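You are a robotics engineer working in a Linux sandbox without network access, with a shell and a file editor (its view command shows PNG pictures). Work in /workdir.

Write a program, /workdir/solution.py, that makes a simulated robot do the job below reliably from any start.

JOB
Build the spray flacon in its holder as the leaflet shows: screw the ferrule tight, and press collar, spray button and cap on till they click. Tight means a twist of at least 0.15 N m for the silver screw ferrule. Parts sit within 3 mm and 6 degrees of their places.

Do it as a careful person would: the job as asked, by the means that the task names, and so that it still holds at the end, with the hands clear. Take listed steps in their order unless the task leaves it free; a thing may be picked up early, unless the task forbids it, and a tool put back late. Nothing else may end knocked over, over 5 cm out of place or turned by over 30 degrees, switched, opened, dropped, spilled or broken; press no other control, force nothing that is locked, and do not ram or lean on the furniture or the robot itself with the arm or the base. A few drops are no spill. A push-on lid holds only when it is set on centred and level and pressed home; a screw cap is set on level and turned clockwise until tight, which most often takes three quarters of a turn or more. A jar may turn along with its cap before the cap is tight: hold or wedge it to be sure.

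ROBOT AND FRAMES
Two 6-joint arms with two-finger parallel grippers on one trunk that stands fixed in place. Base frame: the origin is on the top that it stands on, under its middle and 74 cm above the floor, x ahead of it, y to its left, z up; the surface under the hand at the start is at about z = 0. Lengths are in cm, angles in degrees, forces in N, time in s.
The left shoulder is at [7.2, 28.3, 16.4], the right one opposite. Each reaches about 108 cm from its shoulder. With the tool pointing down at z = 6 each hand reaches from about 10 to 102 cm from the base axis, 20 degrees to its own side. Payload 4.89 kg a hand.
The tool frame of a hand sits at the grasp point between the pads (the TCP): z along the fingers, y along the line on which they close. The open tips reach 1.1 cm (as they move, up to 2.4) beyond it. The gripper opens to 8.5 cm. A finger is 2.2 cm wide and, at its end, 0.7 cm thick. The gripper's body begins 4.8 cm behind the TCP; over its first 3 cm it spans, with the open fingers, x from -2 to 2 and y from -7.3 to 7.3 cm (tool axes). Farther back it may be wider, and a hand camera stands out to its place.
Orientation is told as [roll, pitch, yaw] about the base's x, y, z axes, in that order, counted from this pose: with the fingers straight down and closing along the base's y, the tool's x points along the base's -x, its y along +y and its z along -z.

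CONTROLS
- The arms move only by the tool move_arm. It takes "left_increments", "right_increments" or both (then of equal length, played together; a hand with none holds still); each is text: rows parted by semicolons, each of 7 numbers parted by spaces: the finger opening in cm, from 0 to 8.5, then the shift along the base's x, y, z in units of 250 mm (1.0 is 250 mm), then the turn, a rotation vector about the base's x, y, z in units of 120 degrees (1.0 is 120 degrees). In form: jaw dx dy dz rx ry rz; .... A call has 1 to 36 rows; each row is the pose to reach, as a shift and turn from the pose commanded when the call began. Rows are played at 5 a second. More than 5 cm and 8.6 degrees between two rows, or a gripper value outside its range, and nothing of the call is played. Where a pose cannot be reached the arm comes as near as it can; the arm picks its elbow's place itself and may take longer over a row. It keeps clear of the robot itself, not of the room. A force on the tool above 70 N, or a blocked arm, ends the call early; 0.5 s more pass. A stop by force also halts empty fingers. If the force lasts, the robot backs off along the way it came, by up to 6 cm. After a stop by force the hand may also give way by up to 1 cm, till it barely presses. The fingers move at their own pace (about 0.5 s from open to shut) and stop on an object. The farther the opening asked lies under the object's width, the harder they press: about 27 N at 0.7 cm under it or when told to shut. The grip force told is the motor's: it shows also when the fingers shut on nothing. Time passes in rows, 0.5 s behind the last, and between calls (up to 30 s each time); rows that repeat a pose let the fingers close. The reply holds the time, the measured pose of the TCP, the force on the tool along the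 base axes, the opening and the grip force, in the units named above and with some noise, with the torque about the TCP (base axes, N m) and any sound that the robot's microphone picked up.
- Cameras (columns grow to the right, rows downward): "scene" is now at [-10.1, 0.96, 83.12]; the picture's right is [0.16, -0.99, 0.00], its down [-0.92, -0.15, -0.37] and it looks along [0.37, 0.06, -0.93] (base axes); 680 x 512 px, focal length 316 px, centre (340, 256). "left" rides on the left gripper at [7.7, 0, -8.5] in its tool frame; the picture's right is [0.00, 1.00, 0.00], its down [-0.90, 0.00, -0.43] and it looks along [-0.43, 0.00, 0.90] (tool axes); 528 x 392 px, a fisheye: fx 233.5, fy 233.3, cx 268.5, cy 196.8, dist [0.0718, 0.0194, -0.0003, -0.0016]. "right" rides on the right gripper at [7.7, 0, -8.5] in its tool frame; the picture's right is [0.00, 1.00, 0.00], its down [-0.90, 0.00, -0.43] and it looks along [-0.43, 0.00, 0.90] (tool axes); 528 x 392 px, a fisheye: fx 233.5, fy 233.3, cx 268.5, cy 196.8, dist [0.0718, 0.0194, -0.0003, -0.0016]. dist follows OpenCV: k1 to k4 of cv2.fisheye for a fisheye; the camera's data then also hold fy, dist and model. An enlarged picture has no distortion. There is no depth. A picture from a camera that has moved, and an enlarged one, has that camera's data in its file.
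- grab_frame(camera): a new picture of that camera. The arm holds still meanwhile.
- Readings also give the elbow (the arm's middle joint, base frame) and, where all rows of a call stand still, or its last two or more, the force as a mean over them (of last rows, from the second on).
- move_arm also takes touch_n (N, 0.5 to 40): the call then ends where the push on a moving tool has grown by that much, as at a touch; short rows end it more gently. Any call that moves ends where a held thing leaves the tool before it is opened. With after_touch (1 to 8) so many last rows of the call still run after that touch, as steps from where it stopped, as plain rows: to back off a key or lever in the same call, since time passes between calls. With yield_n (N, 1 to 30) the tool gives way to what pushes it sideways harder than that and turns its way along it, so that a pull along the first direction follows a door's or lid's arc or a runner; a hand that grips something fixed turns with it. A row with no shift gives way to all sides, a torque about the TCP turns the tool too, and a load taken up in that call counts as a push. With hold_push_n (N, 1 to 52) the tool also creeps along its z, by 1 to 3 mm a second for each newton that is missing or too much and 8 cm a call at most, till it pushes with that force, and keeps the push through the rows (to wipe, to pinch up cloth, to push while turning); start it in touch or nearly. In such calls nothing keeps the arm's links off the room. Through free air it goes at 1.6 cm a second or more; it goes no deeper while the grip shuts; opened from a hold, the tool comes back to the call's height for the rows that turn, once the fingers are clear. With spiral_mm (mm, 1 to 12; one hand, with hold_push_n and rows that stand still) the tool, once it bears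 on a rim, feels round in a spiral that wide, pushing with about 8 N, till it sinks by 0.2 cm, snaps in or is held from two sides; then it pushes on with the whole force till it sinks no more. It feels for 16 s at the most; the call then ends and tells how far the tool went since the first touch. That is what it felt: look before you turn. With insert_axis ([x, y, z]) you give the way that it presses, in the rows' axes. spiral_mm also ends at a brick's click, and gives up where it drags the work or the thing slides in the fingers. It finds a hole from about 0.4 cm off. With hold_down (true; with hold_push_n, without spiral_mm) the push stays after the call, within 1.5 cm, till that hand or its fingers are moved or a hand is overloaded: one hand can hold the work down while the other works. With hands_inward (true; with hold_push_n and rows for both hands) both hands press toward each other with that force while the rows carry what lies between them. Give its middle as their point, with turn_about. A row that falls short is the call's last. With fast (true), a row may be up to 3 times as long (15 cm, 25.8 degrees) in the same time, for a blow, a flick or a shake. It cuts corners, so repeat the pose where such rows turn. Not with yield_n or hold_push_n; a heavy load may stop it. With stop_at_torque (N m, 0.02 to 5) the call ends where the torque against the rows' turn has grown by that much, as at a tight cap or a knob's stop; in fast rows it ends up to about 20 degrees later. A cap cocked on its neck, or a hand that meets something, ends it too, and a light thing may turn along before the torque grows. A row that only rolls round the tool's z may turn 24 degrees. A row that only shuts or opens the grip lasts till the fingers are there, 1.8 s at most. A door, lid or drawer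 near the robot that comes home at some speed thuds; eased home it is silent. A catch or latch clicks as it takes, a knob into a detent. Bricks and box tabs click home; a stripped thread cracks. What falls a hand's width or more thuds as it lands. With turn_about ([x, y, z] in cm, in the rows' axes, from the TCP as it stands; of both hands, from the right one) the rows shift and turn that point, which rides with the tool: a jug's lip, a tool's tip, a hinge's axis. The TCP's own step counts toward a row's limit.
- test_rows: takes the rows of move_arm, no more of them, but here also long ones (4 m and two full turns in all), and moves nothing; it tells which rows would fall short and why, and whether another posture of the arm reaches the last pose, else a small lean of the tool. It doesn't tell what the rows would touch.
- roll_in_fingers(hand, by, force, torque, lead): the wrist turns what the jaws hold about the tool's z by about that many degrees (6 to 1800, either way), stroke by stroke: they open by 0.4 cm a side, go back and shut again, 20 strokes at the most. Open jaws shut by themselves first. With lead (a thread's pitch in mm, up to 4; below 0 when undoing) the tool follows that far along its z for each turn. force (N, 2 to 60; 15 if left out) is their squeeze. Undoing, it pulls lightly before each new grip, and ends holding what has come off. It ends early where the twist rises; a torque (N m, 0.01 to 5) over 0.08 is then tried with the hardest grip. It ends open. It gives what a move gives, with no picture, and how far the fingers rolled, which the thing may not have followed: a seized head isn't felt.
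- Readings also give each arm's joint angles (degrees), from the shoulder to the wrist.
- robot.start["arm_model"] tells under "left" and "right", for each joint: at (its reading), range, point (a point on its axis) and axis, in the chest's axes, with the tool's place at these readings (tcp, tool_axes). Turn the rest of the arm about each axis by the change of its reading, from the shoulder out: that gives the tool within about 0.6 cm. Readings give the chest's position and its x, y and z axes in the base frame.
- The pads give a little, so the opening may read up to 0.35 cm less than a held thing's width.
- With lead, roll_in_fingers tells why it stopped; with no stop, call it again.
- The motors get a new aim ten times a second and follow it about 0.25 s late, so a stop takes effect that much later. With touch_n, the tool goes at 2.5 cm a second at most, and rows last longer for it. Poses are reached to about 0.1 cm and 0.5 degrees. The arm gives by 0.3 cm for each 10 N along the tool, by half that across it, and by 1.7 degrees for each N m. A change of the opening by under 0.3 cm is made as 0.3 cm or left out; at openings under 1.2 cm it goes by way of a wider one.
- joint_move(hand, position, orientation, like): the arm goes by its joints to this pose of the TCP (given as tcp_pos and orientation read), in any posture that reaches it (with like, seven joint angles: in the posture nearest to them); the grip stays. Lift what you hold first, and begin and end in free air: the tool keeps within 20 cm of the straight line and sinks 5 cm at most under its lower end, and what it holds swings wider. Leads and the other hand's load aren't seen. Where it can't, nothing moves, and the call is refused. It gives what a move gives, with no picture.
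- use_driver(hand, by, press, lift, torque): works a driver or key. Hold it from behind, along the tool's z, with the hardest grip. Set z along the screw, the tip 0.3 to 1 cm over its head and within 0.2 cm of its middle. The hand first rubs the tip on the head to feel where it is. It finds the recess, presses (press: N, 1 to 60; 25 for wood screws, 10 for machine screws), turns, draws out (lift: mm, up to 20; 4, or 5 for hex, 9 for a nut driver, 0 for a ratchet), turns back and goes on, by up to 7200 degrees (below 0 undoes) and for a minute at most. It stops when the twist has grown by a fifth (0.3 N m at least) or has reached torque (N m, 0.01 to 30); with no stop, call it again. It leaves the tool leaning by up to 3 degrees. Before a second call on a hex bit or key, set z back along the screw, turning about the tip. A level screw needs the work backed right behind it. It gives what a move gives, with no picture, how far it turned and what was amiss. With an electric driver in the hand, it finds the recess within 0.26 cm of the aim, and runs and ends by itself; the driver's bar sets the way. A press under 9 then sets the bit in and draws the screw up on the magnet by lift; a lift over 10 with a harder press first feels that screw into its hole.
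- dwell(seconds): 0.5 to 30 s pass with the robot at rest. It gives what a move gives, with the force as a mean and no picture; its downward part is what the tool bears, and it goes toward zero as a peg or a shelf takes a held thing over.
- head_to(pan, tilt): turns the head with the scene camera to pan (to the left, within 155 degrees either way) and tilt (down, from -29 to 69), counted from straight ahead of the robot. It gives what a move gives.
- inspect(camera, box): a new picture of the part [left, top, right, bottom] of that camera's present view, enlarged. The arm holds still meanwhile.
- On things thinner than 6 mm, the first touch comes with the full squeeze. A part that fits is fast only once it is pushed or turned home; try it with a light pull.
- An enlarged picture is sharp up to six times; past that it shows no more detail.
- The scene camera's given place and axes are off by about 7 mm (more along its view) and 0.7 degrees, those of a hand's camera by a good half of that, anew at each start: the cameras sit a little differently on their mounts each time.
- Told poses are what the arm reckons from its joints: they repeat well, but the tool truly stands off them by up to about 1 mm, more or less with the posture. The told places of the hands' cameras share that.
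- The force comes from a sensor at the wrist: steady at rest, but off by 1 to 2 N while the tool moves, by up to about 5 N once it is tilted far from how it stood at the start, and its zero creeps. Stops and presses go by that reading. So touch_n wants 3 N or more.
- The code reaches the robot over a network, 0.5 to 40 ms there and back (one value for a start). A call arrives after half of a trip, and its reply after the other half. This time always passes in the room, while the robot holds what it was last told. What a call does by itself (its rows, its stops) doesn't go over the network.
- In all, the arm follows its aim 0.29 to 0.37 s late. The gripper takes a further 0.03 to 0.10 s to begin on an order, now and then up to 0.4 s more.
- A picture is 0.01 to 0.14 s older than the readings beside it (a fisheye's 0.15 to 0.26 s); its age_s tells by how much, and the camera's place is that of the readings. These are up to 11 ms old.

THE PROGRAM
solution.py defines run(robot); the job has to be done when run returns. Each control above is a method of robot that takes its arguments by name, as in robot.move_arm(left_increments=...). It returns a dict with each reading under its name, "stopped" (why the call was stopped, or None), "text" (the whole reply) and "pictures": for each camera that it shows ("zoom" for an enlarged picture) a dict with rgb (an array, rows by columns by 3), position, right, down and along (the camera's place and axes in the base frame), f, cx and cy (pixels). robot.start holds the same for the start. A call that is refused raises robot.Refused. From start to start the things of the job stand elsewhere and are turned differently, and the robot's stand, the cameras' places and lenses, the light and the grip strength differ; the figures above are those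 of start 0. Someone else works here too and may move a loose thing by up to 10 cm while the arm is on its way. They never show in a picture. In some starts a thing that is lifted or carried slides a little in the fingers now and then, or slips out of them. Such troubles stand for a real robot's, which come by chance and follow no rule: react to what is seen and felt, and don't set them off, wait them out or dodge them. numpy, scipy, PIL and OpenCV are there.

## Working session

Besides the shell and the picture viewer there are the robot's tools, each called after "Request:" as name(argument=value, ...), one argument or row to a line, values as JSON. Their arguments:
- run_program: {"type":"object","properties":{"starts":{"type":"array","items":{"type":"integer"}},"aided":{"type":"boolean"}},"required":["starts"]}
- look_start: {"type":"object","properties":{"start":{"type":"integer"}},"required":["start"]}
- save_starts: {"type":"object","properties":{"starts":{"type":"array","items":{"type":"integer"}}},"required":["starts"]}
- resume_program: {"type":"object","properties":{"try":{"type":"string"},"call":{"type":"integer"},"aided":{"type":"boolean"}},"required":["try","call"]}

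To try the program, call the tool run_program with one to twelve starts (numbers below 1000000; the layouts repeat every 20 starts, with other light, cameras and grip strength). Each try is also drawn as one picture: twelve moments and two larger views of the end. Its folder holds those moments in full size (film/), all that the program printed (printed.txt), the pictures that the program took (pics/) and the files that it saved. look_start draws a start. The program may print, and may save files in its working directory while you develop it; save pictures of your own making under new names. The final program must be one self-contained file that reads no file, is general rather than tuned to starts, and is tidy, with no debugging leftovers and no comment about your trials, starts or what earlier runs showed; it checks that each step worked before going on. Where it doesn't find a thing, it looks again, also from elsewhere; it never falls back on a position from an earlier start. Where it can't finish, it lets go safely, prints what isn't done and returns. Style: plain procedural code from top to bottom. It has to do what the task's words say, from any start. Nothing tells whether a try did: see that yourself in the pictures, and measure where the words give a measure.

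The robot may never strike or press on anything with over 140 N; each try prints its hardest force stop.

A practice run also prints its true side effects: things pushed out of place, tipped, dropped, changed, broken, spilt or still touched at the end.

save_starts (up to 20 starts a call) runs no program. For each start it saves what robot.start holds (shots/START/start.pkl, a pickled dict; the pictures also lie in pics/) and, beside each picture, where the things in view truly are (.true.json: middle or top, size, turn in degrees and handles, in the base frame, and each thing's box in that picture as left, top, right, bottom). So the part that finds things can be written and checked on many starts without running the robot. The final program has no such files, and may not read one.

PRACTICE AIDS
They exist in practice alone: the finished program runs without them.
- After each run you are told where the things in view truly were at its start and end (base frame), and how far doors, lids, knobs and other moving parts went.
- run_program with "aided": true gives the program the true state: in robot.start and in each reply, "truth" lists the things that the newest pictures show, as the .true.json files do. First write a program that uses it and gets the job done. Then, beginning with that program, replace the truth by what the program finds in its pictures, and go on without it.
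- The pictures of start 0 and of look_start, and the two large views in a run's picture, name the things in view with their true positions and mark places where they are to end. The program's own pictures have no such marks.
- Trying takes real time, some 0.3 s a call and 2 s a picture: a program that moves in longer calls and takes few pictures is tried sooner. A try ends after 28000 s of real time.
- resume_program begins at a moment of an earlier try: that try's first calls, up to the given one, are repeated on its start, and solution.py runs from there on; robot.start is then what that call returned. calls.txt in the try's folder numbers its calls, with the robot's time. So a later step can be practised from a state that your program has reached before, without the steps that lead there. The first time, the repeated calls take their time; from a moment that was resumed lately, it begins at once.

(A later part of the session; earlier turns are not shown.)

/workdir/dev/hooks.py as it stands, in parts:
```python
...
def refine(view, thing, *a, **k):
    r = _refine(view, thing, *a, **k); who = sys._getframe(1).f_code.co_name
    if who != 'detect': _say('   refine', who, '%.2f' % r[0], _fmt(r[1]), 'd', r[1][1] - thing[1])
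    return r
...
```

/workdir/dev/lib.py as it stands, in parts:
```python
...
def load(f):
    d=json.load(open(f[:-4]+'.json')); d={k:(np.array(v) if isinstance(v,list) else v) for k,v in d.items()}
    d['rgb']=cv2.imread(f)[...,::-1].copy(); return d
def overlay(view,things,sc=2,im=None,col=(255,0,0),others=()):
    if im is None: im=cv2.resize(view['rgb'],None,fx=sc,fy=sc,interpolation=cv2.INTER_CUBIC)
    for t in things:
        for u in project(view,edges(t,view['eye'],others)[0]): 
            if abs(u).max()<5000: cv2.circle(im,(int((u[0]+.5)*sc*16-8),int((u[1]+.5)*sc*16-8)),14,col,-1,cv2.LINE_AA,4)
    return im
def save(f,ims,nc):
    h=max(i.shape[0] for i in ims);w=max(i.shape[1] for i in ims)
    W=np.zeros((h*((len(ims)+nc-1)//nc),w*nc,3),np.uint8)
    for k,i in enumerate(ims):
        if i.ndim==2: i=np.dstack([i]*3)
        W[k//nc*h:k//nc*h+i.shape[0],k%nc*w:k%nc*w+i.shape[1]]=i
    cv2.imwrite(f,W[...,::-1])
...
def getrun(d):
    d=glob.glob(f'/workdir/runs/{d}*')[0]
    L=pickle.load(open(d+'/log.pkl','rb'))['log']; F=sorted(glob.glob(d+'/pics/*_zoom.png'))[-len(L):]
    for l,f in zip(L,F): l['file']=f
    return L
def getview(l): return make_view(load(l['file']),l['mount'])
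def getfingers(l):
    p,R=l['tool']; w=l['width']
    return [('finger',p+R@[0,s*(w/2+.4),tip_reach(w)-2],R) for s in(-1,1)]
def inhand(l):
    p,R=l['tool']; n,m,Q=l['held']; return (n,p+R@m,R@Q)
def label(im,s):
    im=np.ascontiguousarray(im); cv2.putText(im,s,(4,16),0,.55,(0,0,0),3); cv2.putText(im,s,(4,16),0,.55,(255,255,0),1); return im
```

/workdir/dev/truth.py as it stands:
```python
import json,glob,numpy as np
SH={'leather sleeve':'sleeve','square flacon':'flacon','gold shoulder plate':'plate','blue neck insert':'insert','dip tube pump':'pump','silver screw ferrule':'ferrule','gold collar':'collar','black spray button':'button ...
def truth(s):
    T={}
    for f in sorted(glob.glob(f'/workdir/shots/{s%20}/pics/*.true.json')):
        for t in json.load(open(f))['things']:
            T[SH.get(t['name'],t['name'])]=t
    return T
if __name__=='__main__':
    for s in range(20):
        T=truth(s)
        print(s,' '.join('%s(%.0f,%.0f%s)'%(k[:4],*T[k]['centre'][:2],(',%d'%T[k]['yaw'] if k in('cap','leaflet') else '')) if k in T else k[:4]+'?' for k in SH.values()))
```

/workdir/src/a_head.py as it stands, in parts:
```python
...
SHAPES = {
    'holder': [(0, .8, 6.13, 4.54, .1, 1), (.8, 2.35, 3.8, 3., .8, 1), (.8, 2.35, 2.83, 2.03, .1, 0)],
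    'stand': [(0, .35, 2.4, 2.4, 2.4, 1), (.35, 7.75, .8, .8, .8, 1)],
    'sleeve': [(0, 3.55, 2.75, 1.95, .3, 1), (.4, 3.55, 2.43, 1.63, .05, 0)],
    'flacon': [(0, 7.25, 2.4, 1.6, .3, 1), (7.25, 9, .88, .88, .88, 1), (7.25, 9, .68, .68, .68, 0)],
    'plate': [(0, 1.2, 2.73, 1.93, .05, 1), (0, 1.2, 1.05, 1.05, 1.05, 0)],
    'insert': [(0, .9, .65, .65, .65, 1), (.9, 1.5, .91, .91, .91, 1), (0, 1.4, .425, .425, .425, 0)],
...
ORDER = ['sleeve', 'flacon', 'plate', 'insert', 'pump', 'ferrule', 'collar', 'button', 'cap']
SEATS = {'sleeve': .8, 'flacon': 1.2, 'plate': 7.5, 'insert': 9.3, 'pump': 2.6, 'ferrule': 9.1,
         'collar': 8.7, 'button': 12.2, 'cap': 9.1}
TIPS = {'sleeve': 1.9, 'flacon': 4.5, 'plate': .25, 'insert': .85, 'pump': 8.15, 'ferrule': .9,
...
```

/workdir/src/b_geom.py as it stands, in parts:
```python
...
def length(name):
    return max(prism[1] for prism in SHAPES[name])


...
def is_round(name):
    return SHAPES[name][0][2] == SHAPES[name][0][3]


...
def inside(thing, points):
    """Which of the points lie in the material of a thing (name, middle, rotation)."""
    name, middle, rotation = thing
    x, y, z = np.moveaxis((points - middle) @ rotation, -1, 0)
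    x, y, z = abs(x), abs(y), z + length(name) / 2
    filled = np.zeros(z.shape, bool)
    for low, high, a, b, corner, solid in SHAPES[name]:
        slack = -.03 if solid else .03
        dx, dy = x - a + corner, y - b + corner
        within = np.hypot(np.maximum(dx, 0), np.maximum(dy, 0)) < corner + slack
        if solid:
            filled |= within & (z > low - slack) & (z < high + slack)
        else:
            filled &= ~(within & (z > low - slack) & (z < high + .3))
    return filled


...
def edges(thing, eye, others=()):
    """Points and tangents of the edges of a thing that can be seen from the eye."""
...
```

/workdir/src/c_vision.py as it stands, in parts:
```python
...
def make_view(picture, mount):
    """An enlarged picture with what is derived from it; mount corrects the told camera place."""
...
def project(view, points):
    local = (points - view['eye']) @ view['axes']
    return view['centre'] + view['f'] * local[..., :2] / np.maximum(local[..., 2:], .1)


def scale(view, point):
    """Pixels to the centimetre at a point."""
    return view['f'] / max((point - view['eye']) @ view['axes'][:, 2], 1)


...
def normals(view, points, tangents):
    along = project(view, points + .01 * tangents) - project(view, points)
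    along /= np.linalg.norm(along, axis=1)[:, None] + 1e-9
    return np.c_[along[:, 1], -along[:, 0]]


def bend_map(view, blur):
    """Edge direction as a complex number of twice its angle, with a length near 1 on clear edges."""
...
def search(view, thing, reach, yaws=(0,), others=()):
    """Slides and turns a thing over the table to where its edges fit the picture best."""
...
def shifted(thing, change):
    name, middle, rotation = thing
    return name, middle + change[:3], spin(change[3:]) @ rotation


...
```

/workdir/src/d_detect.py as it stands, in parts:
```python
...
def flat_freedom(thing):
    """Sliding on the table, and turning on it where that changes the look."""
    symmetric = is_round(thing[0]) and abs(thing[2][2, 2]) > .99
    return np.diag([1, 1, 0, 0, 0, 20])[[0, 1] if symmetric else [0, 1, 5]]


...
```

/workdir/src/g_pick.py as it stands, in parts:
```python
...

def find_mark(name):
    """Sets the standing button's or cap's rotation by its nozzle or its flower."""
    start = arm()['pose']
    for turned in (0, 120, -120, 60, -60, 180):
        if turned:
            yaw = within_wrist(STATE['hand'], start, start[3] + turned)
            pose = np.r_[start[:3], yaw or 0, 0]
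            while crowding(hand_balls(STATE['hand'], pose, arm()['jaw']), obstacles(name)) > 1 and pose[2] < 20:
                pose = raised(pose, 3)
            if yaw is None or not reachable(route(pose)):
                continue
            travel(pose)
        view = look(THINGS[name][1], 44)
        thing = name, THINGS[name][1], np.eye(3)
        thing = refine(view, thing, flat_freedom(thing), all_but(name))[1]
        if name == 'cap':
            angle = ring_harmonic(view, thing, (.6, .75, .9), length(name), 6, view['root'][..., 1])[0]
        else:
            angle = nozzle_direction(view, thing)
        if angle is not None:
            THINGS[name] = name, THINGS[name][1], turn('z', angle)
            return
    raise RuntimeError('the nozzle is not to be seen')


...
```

View /workdir/start0/pics/000_scene.png

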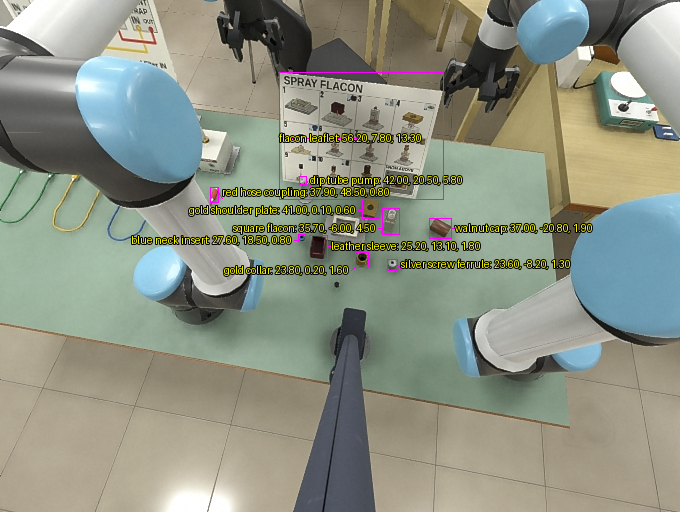

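```bash
cd /workdir && grep -v "^ \[\|^  \[\|^\s*\[" runs/015*/trace.txt | cut -c1-200 | sed -n 18,150p
```

```text
  27.9    mv r [ 33.38   6.67  15.   -90.     0.  ] {}  [33.39, 6.73, 14.99] [-0.1, -0.2, -89.9] F [-0.7, -0.4, 0.7] T -0.01 w 8.53 0.0 
  27.9 look #7 calibrate
  27.9 calibrated right [-0.14 -0.56  0.57  0.42  0.07 -0.21] holder@[32.9   6.61  1.18] y89.9 t0.0
  27.9 best_sighting ((view, view, view, view), sleeve) -> sleeve@[25.05 13.2   1.78] y1.6 t0.0
  27.9 best_sighting ((view, view, view, view), cap) -> cap@[ 37.03 -20.64   1.95] y-113.4 t90.0
  27.9 best_sighting ((view, view, view, view), plate) -> plate@[40.93  0.22  0.6 ] y173.4 t0.0
  27.9 best_sighting ((view, view, view, view), collar) -> collar@[23.58  0.42  1.55] y0.0 t0.0
  27.9 best_sighting ((view, view, view, view), insert) -> insert@[27.52 18.58  0.75] y0.0 t0.0
  27.9 best_sighting ((view, view, view, view), stand) -> stand@[42.14 20.65  3.88] y0.0 t0.0
  27.9 best_sighting ((view, view, view, view), flacon) -> flacon@[35.59 -5.84  4.5 ] y172.1 t0.0
  27.9 best_sighting ((view, view, view, view), ferrule) -> ferrule@[23.51 -8.07  1.3 ] y0.0 t0.0
  27.9 best_sighting ((view, view, view, view), button) -> button@[15.36  6.14  0.66] y0.0 t0.0
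  27.9 choose_grasp (sleeve@[25.05 13.2   1.78] y1.6 t0.0) -> ([25.05 13.2   4.14  1.58  0.  ], 3.90)
  43.0    mv r [25.05 13.2   9.05  1.58  0.  ] {}  [25.04, 13.18, 9.05] [0.0, -0.1, 1.7] F [-1.0, -0.4, 0.6] T 0.02 w 5.33 0.1 
  43.0 look #8 approach
  43.0    refine sight 0.80 sleeve@[25.05 13.16  1.78] y1.7 t0.0 d [ 0.01 -0.04  0.  ]
  43.0 sight (view, sleeve) -> sleeve@[25.05 13.16  1.78] y1.7 t0.0
  44.1    mv r [25.05 13.16  6.39  1.72  0.  ] {}  [25.07, 13.21, 6.42] [0.0, 0.0, 1.7] F [-0.3, -0.5, 0.1] T 0.01 w 5.33 0.0 
  45.8    mv r [25.05 13.16  4.14  1.72  0.  ] {'touch_n': 6}  [25.04, 13.19, 4.16] [0.0, -0.1, 1.7] F [-0.3, -0.4, 0.5] T 0.01 w 5.33 0.1 
  47.7    mv r  {'jaw': 0}  [25.04, 13.19, 4.19] [0.0, -0.1, 1.7] F [-0.9, -0.6, 0.6] T 0.01 w 3.88 29.4 
  48.5    mv r [25.05 13.16  5.64  1.72  0.  ] {}  [25.03, 13.18, 5.62] [0.0, -0.1, 1.7] F [-0.4, -0.5, -0.7] T 0.0 w 3.88 29.6 
  48.5 pick_up (sleeve) -> True
  52.2    mv r [32.9   6.6   8.04 89.91  0.  ] {}  [32.93, 6.68, 8.04] [0.0, 0.1, 89.8] F [-0.5, -0.3, 0.0] T 0.0 w 3.88 30.0 
  52.2 look #9 measure_in_hand
  52.2    refine measure_in_hand 0.55 sleeve@[32.85  6.81  5.62] y89.7 t0.2 d [-0.08  0.13  0.  ]
  53.5    mv r [32.97  6.47  7.14 90.    0.  ] {}  [33.04, 6.49, 7.19] [0.0, 0.1, 89.8] F [-0.2, 0.3, 0.1] T 0.01 w 3.88 29.6 
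  55.0    mv r [32.97  6.47  4.79 90.    0.  ] {'touch_n': 5} STOP [33.04, 6.46, 6.23] [0.0, 0.2, 89.8] F [-0.5, -1.3, -0.4] T 0.01 w 3.88 29.3 ['stopped in row 5 (right hand): TOUCH; ']
  55.8    mv r [32.97  6.45  6.38 90.    0.  ] {}  [33.01, 6.45, 6.44] [0.0, 0.1, 89.8] F [-0.5, 0.2, -0.1] T -0.01 w 3.88 29.5 
  57.9    mv r [32.97  6.45  4.79 90.    0.  ] {'touch_n': 5} STOP [32.99, 6.45, 4.99] [0.0, 0.1, 89.8] F [-0.6, -0.9, 1.0] T 0.03 w 3.88 30.1 ['stopped in row 6 (right hand): TOUCH; ']
  57.9 sink ([32.97  6.47  4.99 90.    0.  ], [-0.5 -0.3  0. ]) -> 0.00
  57.9 put_on (sleeve) -> True
  59.2    mv r  {'jaw': 5.3}  [32.99, 6.44, 4.99] [0.0, 0.1, 89.8] F [-0.8, -0.2, 0.7] T 0.02 w 5.28 0.0 
  60.4    mv r [32.97  6.45  8.86 90.    0.  ] {}  [33.0, 6.49, 8.87] [0.0, 0.1, 89.8] F [-0.6, 0.0, -0.2] T -0.02 w 5.28 0.0 
  60.4 look #10 check_seat
  60.4    refine check_seat 0.82 sleeve@[32.89  6.62  2.58] y89.8 t0.0 d [-0.    0.01  0.  ]
  60.4 check_seat (sleeve) -> True
  60.4 choose_grasp (flacon@[35.59 -5.84  4.5 ] y172.1 t0.0) -> ([ 35.59  -5.84   6.81 172.07   0.  ], 3.20)
  64.3    mv r [ 35.59  -5.84  14.5  172.07   0.  ] {}  [35.57, -5.86, 14.48] [0.2, -0.2, 172.0] F [-0.5, 0.2, -0.2] T 0.0 w 4.6 0.0 
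  64.3 look #11 approach
  64.3    refine sight 0.59 flacon@[35.55 -5.85  4.5 ] y172.6 t0.0 d [-0.05 -0.01  0.  ]
  64.3 sight (view, flacon) -> flacon@[35.55 -5.85  4.5 ] y172.6 t0.0
  65.4    mv r [ 35.55  -5.85  11.91 172.57   0.  ] {}  [35.59, -5.83, 11.92] [0.2, -0.2, 172.5] F [-0.3, 0.3, 0.0] T 0.01 w 4.6 0.0 
  68.3    mv r [ 35.55  -5.85   6.81 172.57   0.  ] {'touch_n': 6}  [35.61, -5.82, 6.82] [0.2, -0.2, 172.5] F [-0.6, -0.1, 0.2] T 0.02 w 4.6 0.0 
  69.6    mv r  {'jaw': 0}  [35.6, -5.83, 6.84] [0.3, -0.2, 172.4] F [-0.8, -0.8, 0.2] T 0.0 w 3.2 30.0 
  70.4    mv r [ 35.55  -5.85   8.31 172.57   0.  ] {}  [35.54, -5.86, 8.25] [0.2, -0.2, 172.4] F [-0.4, -0.8, -1.1] T 0.0 w 3.2 29.6 
  70.4 pick_up (flacon) -> True
  74.0    mv r [32.89  6.58 12.69 89.63  0.  ] {}  [32.91, 6.59, 12.69] [-0.2, -0.1, 90.0] F [-0.2, -0.4, -1.2] T 0.01 w 3.2 30.1 
  74.0 look #12 measure_in_hand
  74.0    refine measure_in_hand 0.49 flacon@[32.85  6.67 10.35] y91.1 t0.5 d [-0.07  0.04  0.  ]
  75.2    mv r [32.96  6.54 11.79 88.66  0.  ] {}  [33.03, 6.63, 11.79] [-0.2, -0.1, 88.5] F [-0.2, -0.4, -1.4] T 0.01 w 3.2 30.0 
  78.8    mv r [32.96  6.54  7.84 88.66  0.  ] {'touch_n': 5} STOP [33.02, 6.61, 8.04] [-0.1, -0.1, 88.5] F [-0.3, -0.4, 0.6] T 0.02 w 3.2 29.8 ['stopped in row 14 (right hand): TOUCH; ']
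  78.8 sink ([32.96  6.54  8.04 88.66  0.  ], [-0.2 -0.4 -1.2]) -> -0.00
  78.8 put_on (flacon) -> True
  80.0    mv r  {'jaw': 4.6}  [33.02, 6.61, 8.03] [-0.1, -0.1, 88.5] F [-0.3, -0.5, 0.4] T 0.01 w 4.65 0.0 
  81.5    mv r [32.96  6.54 14.71 88.66  0.  ] {}  [32.98, 6.59, 14.69] [-0.1, -0.1, 88.5] F [-0.4, -0.1, -0.6] T -0.01 w 4.65 0.0 
  81.5 look #13 check_seat
  81.5    refine check_seat 0.51 flacon@[32.95  6.62  5.7 ] y89.0 t0.0 d [0.06 0.   0.  ]
  81.5 check_seat (flacon) -> True
  81.5 choose_grasp (plate@[40.93  0.22  0.6 ] y173.4 t0.0) -> ([40.93  0.22  2.49 -6.65  0.  ], 3.86)
  85.6    mv r [40.93  0.22  6.7  -6.65  0.  ] {}  [40.97, 0.26, 6.7] [-0.1, -0.1, -6.6] F [-0.1, 0.6, 0.6] T 0.01 w 5.25 0.2 
  85.6 look #14 approach
  85.6    refine sight 0.79 plate@[40.9   0.21  0.6 ] y173.2 t0.0 d [-0.03 -0.01  0.  ]
  85.6 sight (view, plate) -> plate@[40.9   0.21  0.6 ] y173.2 t0.0
  86.7    mv r [40.9   0.21  4.04 -6.76  0.  ] {}  [40.89, 0.27, 4.01] [-0.1, 0.0, -6.6] F [0.0, -0.3, 0.3] T 0.0 w 5.25 0.1 
  88.1    mv r [40.9   0.21  2.49 -6.76  0.  ] {'touch_n': 6}  [40.86, 0.27, 2.49] [-0.1, 0.0, -6.6] F [-0.1, -0.5, 0.4] T 0.02 w 5.25 0.1 
  89.4    mv r  {'jaw': 0}  [40.86, 0.27, 2.5] [-0.1, -0.1, -6.6] F [-0.6, -0.2, 0.9] T 0.0 w 3.92 29.6 
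  90.2    mv r [40.9   0.21  3.99 -6.76  0.  ] {}  [40.96, 0.25, 3.97] [-0.1, 0.0, -6.6] F [-0.4, 0.1, -0.8] T -0.01 w 3.92 30.0 
  90.2 pick_up (plate) -> True
  94.2    mv r [ 32.95   6.67  14.2  -90.87   0.  ] {}  [32.96, 6.75, 14.19] [-0.1, 0.1, -90.6] F [0.0, -0.6, -0.5] T 0.0 w 3.92 30.1 
  94.2 look #15 measure_in_hand
  94.2    refine measure_in_hand 0.74 plate@[32.88  6.7  12.29] y90.0 t0.2 d [-0.07 -0.01  0.  ]
  95.3    mv r [ 33.03   6.68  13.3  -91.64   0.  ] {}  [33.08, 6.74, 13.26] [-0.1, 0.1, -91.6] F [-0.5, -0.1, 0.4] T 0.01 w 3.92 29.6 
  98.4    mv r [ 33.03   6.68   9.8  -91.64   0.  ] {'touch_n': 5} STOP [33.09, 6.7, 10.33] [-0.1, 0.0, -91.5] F [-0.5, -0.2, 1.1] T 0.0 w 3.88 29.9 ['stopped in row 12 (right hand): TOUCH; ']
  99.2    mv r [ 33.01   6.69  10.48 -91.64   0.  ] {}  [33.08, 6.7, 10.47] [-0.1, 0.1, -91.6] F [-0.6, 0.0, -0.1] T 0.0 w 3.88 29.2 
 100.3    mv r [ 33.01   6.69   9.8  -91.64   0.  ] {'touch_n': 5} STOP [33.09, 6.7, 10.32] [-0.1, 0.0, -91.6] F [-0.3, 0.0, 1.0] T 0.0 w 3.88 29.1 ['stopped in row 3 (right hand): TOUCH; ']
 101.2    mv r [ 33.01   6.7   10.47 -91.64   0.  ] {}  [33.1, 6.7, 10.4] [-0.1, 0.1, -91.6] F [-0.3, -0.4, -0.1] T 0.0 w 3.88 29.3 
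 102.6    mv r [ 33.01   6.7    9.8  -91.64   0.  ] {'touch_n': 8} STOP [33.03, 6.7, 10.28] [0.0, -0.2, -91.6] F [-0.6, -0.4, 0.5] T 0.0 w 3.88 29.6 ['stopped in row 3 (right hand): TOUCH; ']
 103.4    mv r [ 32.99   6.71  10.43 -91.64   0.  ] {}  [33.04, 6.78, 10.44] [-0.1, -0.2, -91.6] F [-0.1, -1.1, -0.6] T 0.01 w 3.88 29.7 
 104.8    mv r [ 32.99   6.71   9.8  -91.64   0.  ] {'touch_n': 8} STOP [33.06, 6.74, 10.29] [0.0, -0.3, -91.6] F [-0.3, -1.3, 1.6] T 0.02 w 3.88 30.0 ['stopped in row 3 (right hand): TOUCH; ']
 105.7    mv r [ 32.98   6.69  10.44 -91.64   0.  ] {}  [33.07, 6.74, 10.38] [-0.1, -0.2, -91.6] F [0.4, -0.8, 0.1] T -0.01 w 3.88 30.1 
 105.7 sink ([ 33.03   6.68  10.   -91.64   0.  ], [ 0.  -0.6 -0.5]) -> 0.29
 122.9    mv r  {'hold_push_n': 8, 'spiral_mm': 3} STOP [33.2, 6.58, 10.21] [-0.4, 1.4, -91.1] F [-3.8, 2.5, 6.8] T 0.09 w 3.88 29.8 ['the right tool went since the first touch: [0.13, -0.14, -0.02]']
 123.8    mv r [ 33.2    6.58  10.21 -91.1    1.4 ] {}  [33.19, 6.52, 10.27] [0.0, 1.0, -90.5] F [-2.3, 0.8, 0.8] T 0.04 w 3.88 29.8 
 125.0    mv r [ 33.2    6.58   9.8  -91.1    1.4 ] {'touch_n': 5} STOP [33.19, 6.55, 10.24] [-0.1, 1.2, -90.4] F [-0.9, -0.6, 0.6] T 0.02 w 3.88 29.6 ['stopped in row 2 (right hand): TOUCH; ']
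 125.8    mv r [ 33.18   6.58  10.39 -91.1    1.4 ] {}  [33.22, 6.5, 10.36] [-0.1, 1.1, -90.5] F [-0.6, -0.1, -1.0] T 0.01 w 3.88 29.8 
 127.0    mv r [ 33.18   6.58   9.8  -91.1    1.4 ] {'touch_n': 5} STOP [33.16, 6.54, 10.23] [-0.1, 1.2, -90.5] F [-0.8, -0.6, 0.7] T 0.02 w 3.88 29.9 ['stopped in row 2 (right hand): TOUCH; ']
 127.8    mv r [ 33.16   6.58  10.38 -91.1    1.4 ] {}  [33.15, 6.46, 10.38] [-0.1, 0.9, -90.4] F [0.1, 0.2, -1.1] T -0.01 w 3.88 29.8 
 129.0    mv r [ 33.16   6.58   9.8  -91.1    1.4 ] {'touch_n': 8} STOP [33.17, 6.52, 10.27] [-0.1, 0.8, -90.4] F [-1.1, -0.9, 1.3] T 0.01 w 3.88 29.5 ['stopped in row 2 (right hand): TOUCH; ']
 129.9    mv r [ 33.13   6.57  10.42 -91.1    1.4 ] {}  [33.17, 6.54, 10.35] [-0.1, 0.7, -90.4] F [-0.2, -0.7, -0.5] T 0.0 w 3.88 30.0 
 131.3    mv r [ 33.13   6.57   9.8  -91.1    1.4 ] {'touch_n': 8} STOP [33.17, 6.54, 10.23] [-0.1, 1.2, -90.3] F [-1.2, -1.0, 1.0] T 0.01 w 3.88 29.6 ['stopped in row 3 (right hand): TOUCH; ']
 132.2    mv r [ 33.1    6.56  10.38 -91.1    1.4 ] {}  [33.15, 6.45, 10.32] [-0.1, 0.8, -90.3] F [-0.8, 0.5, -0.4] T -0.01 w 3.88 29.7 
 132.2 sink ([ 33.03   6.68  10.   -91.64   0.  ], [ 0.  -0.6 -0.5]) -> 0.23
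 132.2 put_on (plate) -> False
 133.5    mv r [ 33.1    6.56  14.28 -91.1    1.4 ] {}  [33.15, 6.45, 14.27] [-0.1, 0.7, -90.4] F [-0.7, -0.7, -0.7] T -0.02 w 3.88 29.6 
 137.7    mv r [35.94 -7.93  3.51  0.    0.  ] {}  [35.94, -8.06, 3.52] [0.1, -0.6, 0.9] F [-0.3, -1.0, 0.1] T -0.01 w 3.88 29.6 
 139.2    mv r [35.94 -7.93  2.21  0.    0.  ] {'touch_n': 4} STOP [35.96, -8.08, 2.85] [0.1, -0.5, 0.9] F [-0.6, 0.3, 1.5] T 0.0 w 3.88 30.0 ['stopped in row 5 (right hand): TOUCH; ']
 140.4    mv r  {'jaw': 5.26}  [35.96, -8.08, 2.84] [0.1, -0.5, 0.9] F [-0.6, 0.4, 0.8] T 0.0 w 5.25 0.0 
 141.7    mv r [35.94 -7.93  6.06  0.    0.  ] {}  [35.94, -8.05, 6.03] [0.1, -0.5, 0.9] F [-0.2, -0.5, -0.4] T 0.0 w 5.25 0.0 
 141.7 choose_grasp (plate@[36.  -8.   0.6] y-179.4 t0.0) -> ([36.   -8.    2.49  0.61  0.  ], 3.86)
 143.2    mv r [36.   -8.    6.7   0.61  0.  ] {}  [36.03, -8.06, 6.7] [0.1, -0.6, 1.4] F [-0.1, -0.5, -1.0] T -0.01 w 5.25 0.1 
 143.2 look #16 approach
 143.2    refine sight 0.79 plate@[36.04 -7.94  0.6 ] y-179.0 t0.0 d [0.04 0.06 0.  ]
 143.2 sight (view, plate) -> plate@[36.04 -7.94  0.6 ] y-179.0 t0.0
 144.3    mv r [36.04 -7.94  4.04  1.01  0.  ] {}  [36.05, -8.05, 3.98] [0.1, -0.5, 1.9] F [-0.6, -0.4, 0.3] T 0.01 w 5.25 0.1 
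 145.8    mv r [36.04 -7.94  2.49  1.01  0.  ] {'touch_n': 6}  [36.1, -8.07, 2.51] [0.0, -0.4, 1.8] F [0.0, -0.4, 0.3] T 0.0 w 5.25 0.0 
 147.3    mv r  {'jaw': 0}  [36.1, -8.07, 2.51] [0.1, -0.5, 1.8] F [-0.1, -0.4, 0.3] T 0.0 w 3.92 30.0 
 148.1    mv r [36.04 -7.94  3.99  1.01  0.  ] {}  [36.04, -8.09, 3.93] [0.0, -0.4, 1.8] F [-0.3, -0.9, -1.4] T -0.02 w 3.92 30.0 
 148.1 pick_up (plate) -> True
 152.2    mv r [32.95  6.69 14.21 89.76  0.  ] {}  [33.0, 6.66, 14.23] [0.1, -0.5, 90.7] F [0.1, -0.9, 0.0] T -0.02 w 3.88 30.6 
 152.2 look #17 measure_in_hand
 152.2    refine measure_in_hand 0.41 plate@[32.99  6.65 12.32] y-89.4 t0.0 d [-0.01  0.05  0.  ]
 153.4    mv r [32.96  6.64 13.31 89.11  0.  ] {}  [32.99, 6.54, 13.33] [0.1, -0.5, 89.8] F [-0.4, -0.3, -0.1] T 0.0 w 3.88 29.6 
 155.3    mv r [32.96  6.64  9.81 89.11  0.  ] {'touch_n': 5} STOP [33.04, 6.58, 12.13] [0.1, -0.4, 89.8] F [-0.5, -0.9, 1.3] T 0.01 w 3.88 30.3 ['stopped in row 7 (right hand): TOUCH; ']
 156.2    mv r [32.94  6.64 12.28 89.11  0.  ] {}  [33.02, 6.58, 12.25] [0.1, -0.5, 89.8] F [-0.2, -0.9, 0.1] T 0.01 w 3.88 30.5 
 157.3    mv r [32.94  6.64  9.81 89.11  0.  ] {'touch_n': 5} STOP [33.03, 6.6, 12.14] [0.1, -0.4, 89.8] F [-0.5, -1.0, 1.3] T 0.0 w 3.88 29.3 ['stopped in row 3 (right hand): TOUCH; ']
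 158.2    mv r [32.93  6.64 12.29 89.11  0.  ] {}  [33.04, 6.59, 12.24] [0.1, -0.5, 89.8] F [-0.2, -0.8, 0.1] T 0.0 w 3.88 29.9 
 159.5    mv r [32.93  6.64  9.81 89.11  0.  ] {'touch_n': 8} STOP [33.04, 6.59, 12.11] [0.1, -0.5, 89.8] F [-0.6, -0.3, 1.0] T -0.01 w 3.88 29.5 ['stopped in row 4 (right hand): TOUCH; ']
 160.3    mv r [32.91  6.66 12.26 89.11  0.  ] {}  [32.94, 6.59, 12.25] [0.1, -0.4, 89.8] F [-0.2, -0.2, 0.0] T -0.02 w 3.88 29.6 
 161.6    mv r [32.91  6.66  9.81 89.11  0.  ] {'touch_n': 8} STOP [33.03, 6.61, 12.11] [0.1, -0.4, 89.8] F [-0.3, -0.3, 0.9] T 0.0 w 3.88 30.0 ['stopped in row 4 (right hand): TOUCH; ']
 162.5    mv r [32.9   6.67 12.26 89.11  0.  ] {}  [32.94, 6.54, 12.23] [0.1, -0.4, 89.8] F [-0.5, -0.2, -0.2] T -0.01 w 3.88 30.1 
 162.5 sink ([32.96  6.64 10.01 89.11  0.  ], [ 0.1 -0.9  0. ]) -> 2.10
 168.7    mv r  {'hold_push_n': 8, 'spiral_mm': 3} STOP [33.07, 6.36, 10.32] [0.1, -1.3, 89.9] F [-0.2, -0.8, 1.3] T 0.0 w 3.88 29.8 ['the right tool went since the first touch: [0.07, -0.23, -1.77]',
 169.5    mv r [33.07  6.36 10.32 89.9  -1.3 ] {}  [33.06, 6.36, 10.33] [0.1, -1.2, 89.9] F [-0.2, -0.4, 0.4] T 0.01 w 3.88 30.3 
 170.7    mv r [33.07  6.36  9.81 89.9  -1.3 ] {'touch_n': 5} STOP [33.07, 6.38, 10.32] [0.1, -1.3, 89.9] F [-0.1, -0.4, 1.2] T 0.0 w 3.88 29.7 ['stopped in row 2 (right hand): TOUCH; ']
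 171.5    mv r [33.06  6.37 10.47 89.9  -1.3 ] {}  [33.04, 6.36, 10.46] [0.0, -1.2, 89.9] F [-0.1, -0.1, -0.3] T -0.01 w 3.88 29.2 
 172.7    mv r [33.06  6.37  9.81 89.9  -1.3 ] {'touch_n': 5} STOP [33.08, 6.38, 10.32] [0.1, -1.3, 89.9] F [-0.5, 0.0, 1.3] T 0.0 w 3.88 29.8 ['stopped in row 3 (right hand): TOUCH; ']
 173.6    mv r [33.05  6.4  10.47 89.9  -1.3 ] {}  [33.07, 6.38, 10.46] [0.0, -1.2, 89.9] F [-0.1, -0.2, 0.0] T -0.01 w 3.88 30.2 
 175.0    mv r [33.05  6.4   9.81 89.9  -1.3 ] {'touch_n': 8} STOP [33.11, 6.39, 10.32] [0.0, -1.3, 89.9] F [-0.1, -0.5, 1.1] T -0.01 w 3.88 30.3 ['stopped in row 3 (right hand): TOUCH; ']
 175.8    mv r [33.04  6.41 10.47 89.9  -1.3 ] {}  [32.99, 6.41, 10.41] [0.0, -1.2, 89.9] F [-0.1, 0.0, -0.3] T 0.0 w 3.88 30.0 
 177.2    mv r [33.04  6.41  9.81 89.9  -1.3 ] {'touch_n': 8} STOP [33.05, 6.43, 10.35] [0.0, -1.3, 89.9] F [-0.1, -0.4, 1.0] T -0.01 w 3.88 29.8 ['stopped in row 3 (right hand): TOUCH; ']
 178.1    mv r [33.04  6.42 10.5  89.9  -1.3 ] {}  [33.04, 6.41, 10.47] [0.0, -1.2, 89.9] F [0.2, -0.2, -0.2] T 0.0 w 3.88 29.8 
 178.1 sink ([32.96  6.64 10.01 89.11  0.  ], [ 0.1 -0.9  0. ]) -> 0.34
 178.1 put_on (plate) -> False
```

```bash
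cd /workdir && cat dev/t5.py && python - <<'E'
exec(open('/workdir/dev/lib.py').read())
L=getrun('015')
for i,l in enumerate(L):
    p,R=l['tool']; pos,ax=l['told']
    if i%4==0 or l['who']=='measure_in_hand': print(i,l['who'],l['held'][0] if l['held'] else '',pos-(p+R@[7.7,0,-8.5]),(R.T@ax)[:,2],l['f'],l['centre'])
import pickle
s=pickle.load(open('/workdir/shots/0/start.pkl','rb'))
print(s.keys()); print({k:v for k,v in s['pictures']['right'].items() if k!='rgb'})
E
```

```text
from lib import *
L=getrun('015')
ims=[]
for i,l in enumerate(L):
    p,R=l['tool']; c,A=l['told']
    if l['who']=='measure_in_hand':
        print(i,l['held'][0],'cam in tool',(c-p)@R,Rotation.from_matrix(R.T@A).as_rotvec(degrees=True),'held',l['held'][1], [(t['centre'],t['tilt']) for t in l['truth'] if l['held'][0] in t['name']],inhand(l)[1])
        v=getview(l); t=inhand(l)
        ims.append(label(overlay(v,[t],1,others=getfingers(l)),f'{i}'))
save('pics/m.png',[cv2.resize(i,(470,470),interpolation=cv2.INTER_AREA) for i in ims],4)
0 overview  [-0.09   0.087 -0.02 ] [-0.429  0.001  0.903] 368.2 [267.1 425.7]
4 calibrate  [-0.06   0.107 -0.02 ] [-0.429  0.001  0.903] 640.8 [116.5 292.6]
8 approach  [-0.079  0.059 -0.017] [-0.429  0.002  0.903] 494.5 [270.  257.5]
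9 measure_in_hand sleeve [-0.073  0.095 -0.033] [-0.431  0.     0.902] 604.1 [271.3 139.7]
12 measure_in_hand flacon [-0.07   0.105 -0.026] [-0.431  0.001  0.902] 441.4 [269.9 160.1]
15 measure_in_hand plate [-0.075  0.065 -0.013] [-0.43  -0.001  0.903] 590.8 [271.2 123.5]
16 approach  [-0.034  0.075 -0.019] [-0.429  0.001  0.904] 491.5 [267.3 241.3]
17 measure_in_hand plate [-0.08   0.083 -0.012] [-0.431  0.001  0.902] 592.4 [271.1 129.2]
19 measure_in_hand plate [-0.051  0.119 -0.027] [-0.431  0.002  0.902] 591.4 [271.2 126.3]
20 check_seat  [-0.077  0.12   0.02 ] [-0.43   0.001  0.903] 827.9 [265.2 192.1]
22 measure_in_hand insert [-0.095  0.12  -0.037] [-0.431  0.     0.903] 1341.8 [278.9  27.1]
24 approach  [-0.051  0.094 -0.017] [-0.429  0.001  0.903] 488.0 [270.1 300.2]
25 measure_in_hand pump [-0.05   0.064 -0.007] [-0.429  0.001  0.903] 435.4 [269.7 227.8]
28 measure_in_hand ferrule [-0.112  0.079 -0.043] [-0.431  0.     0.902] 1139.7 [276.6  28.5]
31 measure_in_hand collar [-0.06   0.082 -0.03 ] [-0.43   0.     0.903] 931.2 [274.4  35.5]
32 check_seat  [-0.055  0.077 -0.007] [-0.429  0.001  0.903] 831.2 [269.2 211.4]
36 measure_in_hand button [-0.076  0.048 -0.033] [-0.43  -0.002  0.903] 1334.9 [278.5   4. ]
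40 approach  [-0.056  0.063 -0.03 ] [-0.43  -0.001  0.903] 495.0 [267.3 257.5]
44 measure_in_hand cap [-0.078  0.054 -0.007] [-0.429 -0.001  0.903] 722.9 [272.5 111. ]
dict_keys(['stopped', 'text', 't', 'left_tcp_pos', 'left_orientation', 'left_wrist_force', 'left_torque', 'left_grip_width', 'left_grip_force', 'left_joint angles', 'left_elbow', 'right_tcp_pos', 'right_orientation', 'right_wrist_force', 'right_torque', 'right_grip_width', 'right_grip_force', 'right_joint angles', 'right_elbow', 'chest position', 'chest axes', 'head pan, tilt', 'pictures', 'arm_model'])
{'position': array([ 45.48, -18.09,  39.44]), 'right': array([0.001, 1.   , 0.001]), 'down': array([ 0.903, -0.001,  0.43 ]), 'along': array([ 0.43 ,  0.   , -0.903]), 'f': 233.5, 'cx': 268.5, 'cy': 196.8, 'fy': 233.3, 'dist': array([ 0.072,  0.019, -0.   , -0.002]), 'model': 'fisheye', 'age_s': 0.187}
```

```bash
cd /workdir && python - <<'E'
import re
p='dev/lib.py'; s=open(p).read()
s=s.replace("def getview(l): return make_view(load(l['file']),l['mount'])","""def getview(l):
    d=load(l['file']); d['position']=l['told'][0]
    return make_view(d,l['mount'])""")
s=s.replace("    for l,f in zip(L,F): l['file']=f\n","""    for l,f in zip(L,F): l['file']=f
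    if '015_' in d:
        off=np.mean([l['told'][0]-(l['tool'][0]+l['tool'][1]@[7.7,0,-8.5]) for l in L],0)
        for l in L:
            l['told']=(l['told'][0]-off,l['told'][1])
            l['things']={k:(t[0],t[1]-off*[1,1,0],t[2]) for k,t in l['things'].items()}
""")
open(p,'w').write(s)
E
python - <<'E'
exec(open('/workdir/dev/lib.py').read())
L=getrun('015')
ims=[]
for i in (14,15,20,24,25,26):
    l=L[i]; v=getview(l)
    if l['who']=='measure_in_hand': t=inhand(l)
    elif l['who']=='approach': t=l['things']['plate' if i==14 else 'pump']
    else:
        n='plate' if i==20 else 'pump'; h=l['things']['holder']; t=(n,np.r_[h[1][:2],SEATS[n]+length(n)/2],h[2])
    c=project(v,t[1]+[0,0,3 if t[0]=='pump' else 0]); r=int(scale(v,t[1])*(3.6 if t[0]=='plate' else 4))
    im=overlay(v,[t],2,others=getfingers(l)); raw=cv2.resize(v['rgb'],None,fx=2,fy=2,interpolation=cv2.INTER_CUBIC)
    for m in (raw,im):
        m=cv2.getRectSubPix(m,(4*r,4*r),(2*c[0],2*c[1])); ims.append(label(cv2.resize(m,(380,380),interpolation=cv2.INTER_AREA),str(i)))
save('pics/m.png',ims,4)
E
```

```text
(no output)
```

View /workdir/pics/m.png

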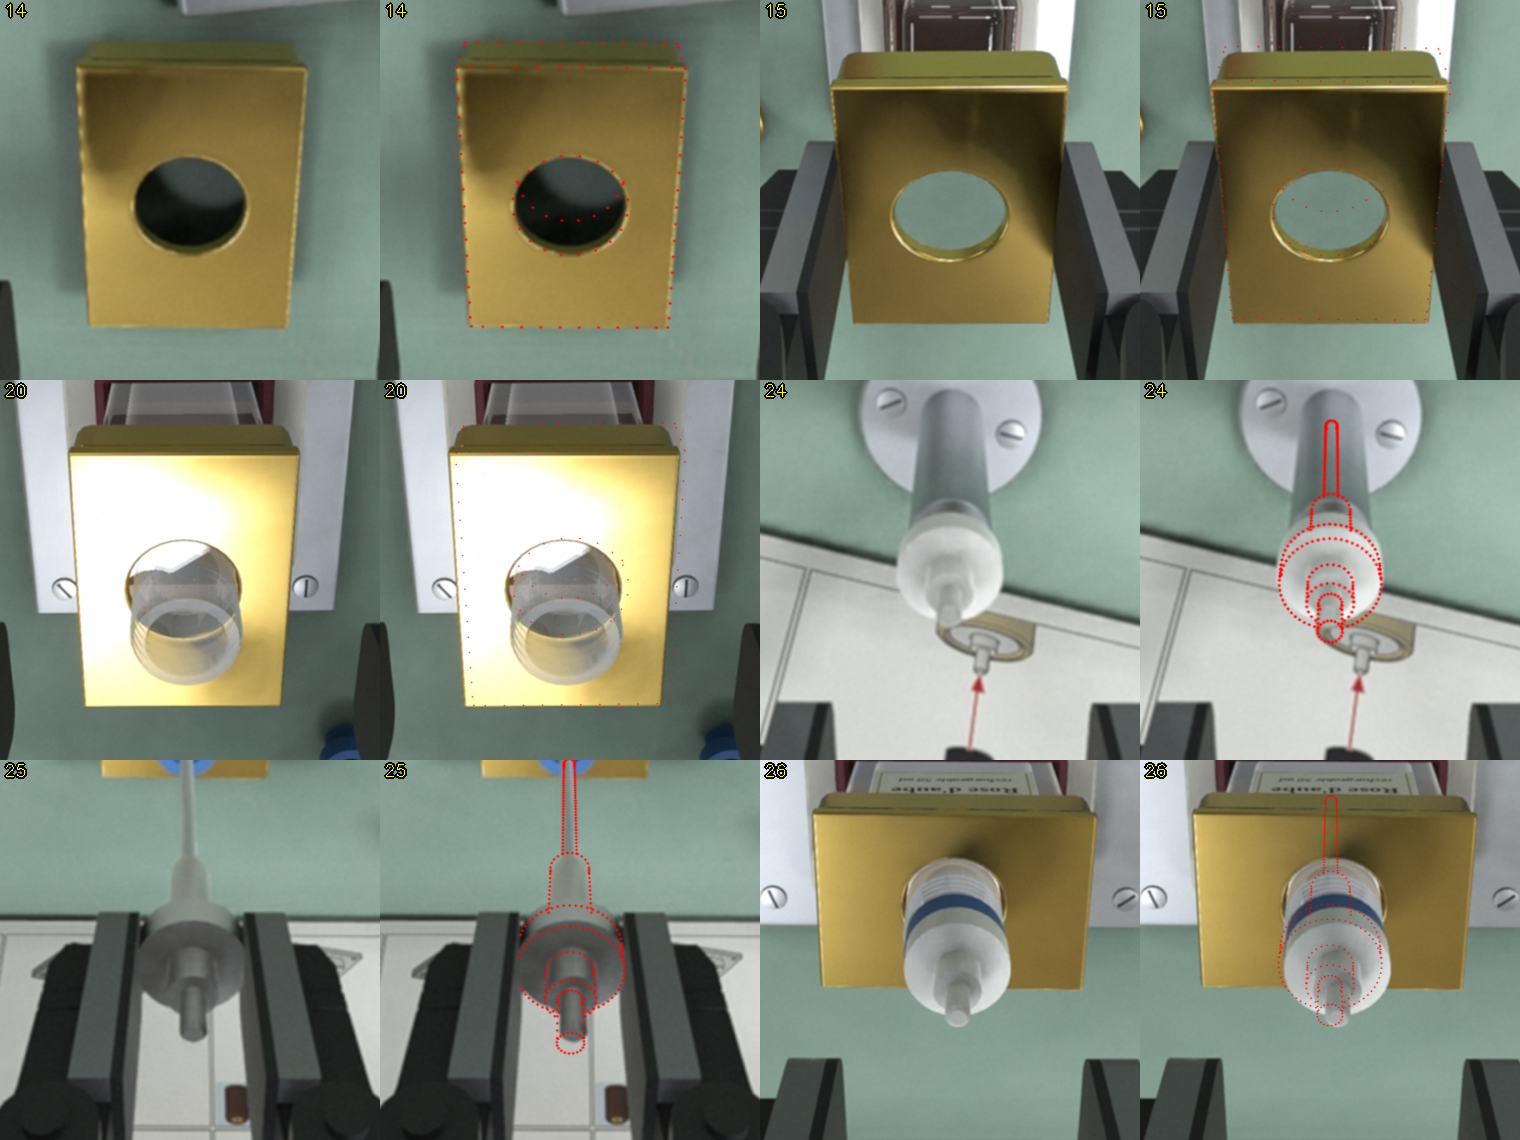

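```bash
cd /workdir && python - <<'E'
p='src/a_head.py'; s=open(p).read()
s=s.replace("""    'plate': [(0, 1.2, 2.73, 1.93, .05, 1), (0, 1.2, 1.05, 1.05, 1.05, 0)],""","""    'plate': [(0, .95, 2.66, 1.86, .3, 1), (.95, 1.2, 2.73, 1.93, .05, 1), (0, .8, 2.45, 1.65, .1, 0),
              (.95, 1.2, 1.05, 1.05, 1.05, 0)],""")
s=s.replace("'cap': 9.1}","'cap': 9.2}")
open(p,'w').write(s)
p='src/b_geom.py'; s=open(p).read()
s=s.replace("(z < high + .3))","(z < high + .15))")
open(p,'w').write(s)
E
cat > dev/dims.py <<'E'
# fits prism dimensions to logged close pictures
from lib import *
def cases(runs,name):
    out=[]
    for d in runs:
        L=getrun(d)
        for i,l in enumerate(L):
            todo=[n for n in ORDER if n not in l['built']]
            cur=todo[0] if todo else None
            if cur!=name: continue
            F=getfingers(l)
            if l['who'] in('approach','find_mark') and name in l['things']:
                t=l['things'][name]; out.append([f'{d}:{i}',getview(l),t,F+[x for k,x in l['things'].items() if k not in(name,'stand')],'table'])
            if l['who']=='check_seat':
                h=l['things']['holder']
                st=lambda n:(n,np.r_[h[1][:2]+l['lean'][0],SEATS[n]+length(n)/2],h[2])
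                out.append([f'{d}:{i}',getview(l),st(name),F+[st(n) for n in l['built']]+[h],'seat'])
    return out
def fitxy(c):
    s,t=refine(c[1],c[2],flat_freedom(c[2]),c[3]); c[2]=t; return s
def cost(C):
    tot=0
    for _,v,t,o,_k in C:
        pts,tan=edges(t,v['eye'],o); px=project(v,pts); n=normals(v,pts,tan)
        f=bend_map(v,.02*scale(v,t[1])); 
        if 'mag' not in v:
            soft=cv2.GaussianBlur(v['root'],(0,0),1.2); g=cv2.Sobel(soft,cv2.CV_32F,1,0)/8,cv2.Sobel(soft,cv2.CV_32F,0,1)/8; v['mag']=g
        q=px.astype(np.float32)[None]
        gx,gy=[cv2.remap(g,q[...,0],q[...,1],cv2.INTER_LINEAR)[0] for g in v['mag']]
        m=np.linalg.norm(gx*n[:,:1]+gy*n[:,1:],axis=1)
        tot+=np.sqrt(m).mean()
    return tot/len(C)
if __name__=='__main__':
    name=sys.argv[1]; runs=sys.argv[2].split(',')
    C=cases(runs,name)
    for c in C:
        c[2]=search(c[1],c[2],.4,others=c[3])[1]
    print([(c[0],c[4],round(fitxy(c),2)) for c in C],cost(C))
    S=[list(p) for p in SHAPES[name]]
    def put():
        for p in S:
            if is_r: p[3]=p[4]=p[2]
        SHAPES[name]=[tuple(p) for p in S]
    is_r=is_round(name); top=length(name)
    for it in range(3):
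        for k,p in enumerate(S):
            rnd=p[2]==p[3]
            for j in ((0,1,2) if rnd else (0,1,2,3,4)):
                if j<2 and (p[j]==0 or p[j]==top): continue
                v0=p[j]; best=(-1,v0)
                for d in (0,-.015,.015,-.03,.03,-.06,.06):
                    p[j]=round(v0+d*(2 if j in(0,1,4) else 1),3)
                    if p[j]<=0 or p[1]>top or p[0]>=p[1]: continue
                    if rnd: p[3]=p[4]=p[2]
                    put(); c=cost(C)-(0 if d==0 else .001)
                    if c>best[0]: best=(c,p[j])
                p[j]=best[1]
                if rnd: p[3]=p[4]=p[2]
                put()
        for kind in('table','seat'):
            G=[c for c in C if c[4]==kind]
            if not G: continue
            res=[]
            for dz in np.arange(-.3,.31,.05):
                H=[[c[0],c[1],shifted(c[2],np.r_[(c[2][1]-c[1]['eye'])/(c[2][1]-c[1]['eye'])[2]*dz,0,0,0]),c[3],kind] for c in G]
                [fitxy(h) for h in H]; res.append(cost(H))
            if it==2: print(kind,'dz best',np.arange(-.3,.31,.05)[np.argmax(res)].round(2),np.round(res,3))
        print([round(fitxy(c),2) for c in C],round(cost(C),3),SHAPES[name])
E
cd dev && (time python dims.py plate 015) 2>&1 | tail -12; python dims.py pump 015
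```

```text
[('015:14', 'table', 0.83), ('015:16', 'table', 0.82), ('015:18', 'table', 0.8), ('015:20', 'seat', 0.77)] 0.8547357783375218
[0.81, 0.83, 0.81, 0.77] 0.863 [(0, 0.95, 2.66, 1.92, 0.27, 1), (0.95, 1.2, 2.73, 1.93, 0.05, 1), (0, 0.8, 2.45, 1.65, 0.1, 0), (1.01, 1.2, 1.035, 1.035, 1.035, 0)]
[0.85, 0.84, 0.84, 0.84] 0.874 [(0, 1.07, 2.66, 1.92, 0.27, 1), (0.95, 1.2, 2.745, 1.93, 0.05, 1), (0, 0.8, 2.45, 1.65, 0.1, 0), (1.01, 1.2, 1.035, 1.035, 1.035, 0)]
table dz best 0.1 [0.826 0.837 0.843 0.851 0.852 0.85  0.855 0.862 0.864 0.86  0.852 0.837 0.814]
seat dz best -0.0 [0.881 0.921 0.947 0.909 0.934 0.955 0.968 0.966 0.931 0.878 0.839 0.789 0.748]
[0.86, 0.86, 0.84, 0.87] 0.883 [(0, 1.07, 2.675, 1.935, 0.27, 1), (0.95, 1.2, 2.745, 1.945, 0.05, 1), (0, 0.8, 2.45, 1.65, 0.1, 0), (1.01, 1.2, 1.035, 1.035, 1.035, 0)]

real	0m21.350s
user	0m21.000s
sys	0m0.222s
[('015:24', 'table', 0.42), ('015:26', 'seat', 0.62)] 0.623782857377132
[0.45, 0.77] 0.725 [(0, 5.5, 0.12, 0.12, 0.12, 1), (5.5, 8.1, 0.4, 0.4, 0.4, 1), (8.1, 8.82, 0.93, 0.93, 0.93, 1), (8.64, 9.52, 0.4, 0.4, 0.4, 1), (9.34, 10.3, 0.185, 0.185, 0.185, 1)]
[0.47, 0.79] 0.757 [(0, 5.5, 0.12, 0.12, 0.12, 1), (5.62, 8.1, 0.4, 0.4, 0.4, 1), (8.22, 8.82, 0.93, 0.93, 0.93, 1), (8.64, 9.52, 0.4, 0.4, 0.4, 1), (9.34, 10.3, 0.2, 0.2, 0.2, 1)]
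table dz best 0.1 [0.609 0.613 0.618 0.62  0.622 0.622 0.624 0.624 0.625 0.625 0.623 0.622 0.62 ]
seat dz best -0.05 [0.824 0.848 0.866 0.879 0.887 0.891 0.89  0.885 0.876 0.863 0.846 0.824 0.801]
[0.46, 0.79] 0.757 [(0, 5.5, 0.12, 0.12, 0.12, 1), (5.62, 8.1, 0.4, 0.4, 0.4, 1), (8.22, 8.82, 0.93, 0.93, 0.93, 1), (8.64, 9.52, 0.4, 0.4, 0.4, 1), (9.34, 10.3, 0.2, 0.2, 0.2, 1)]
```

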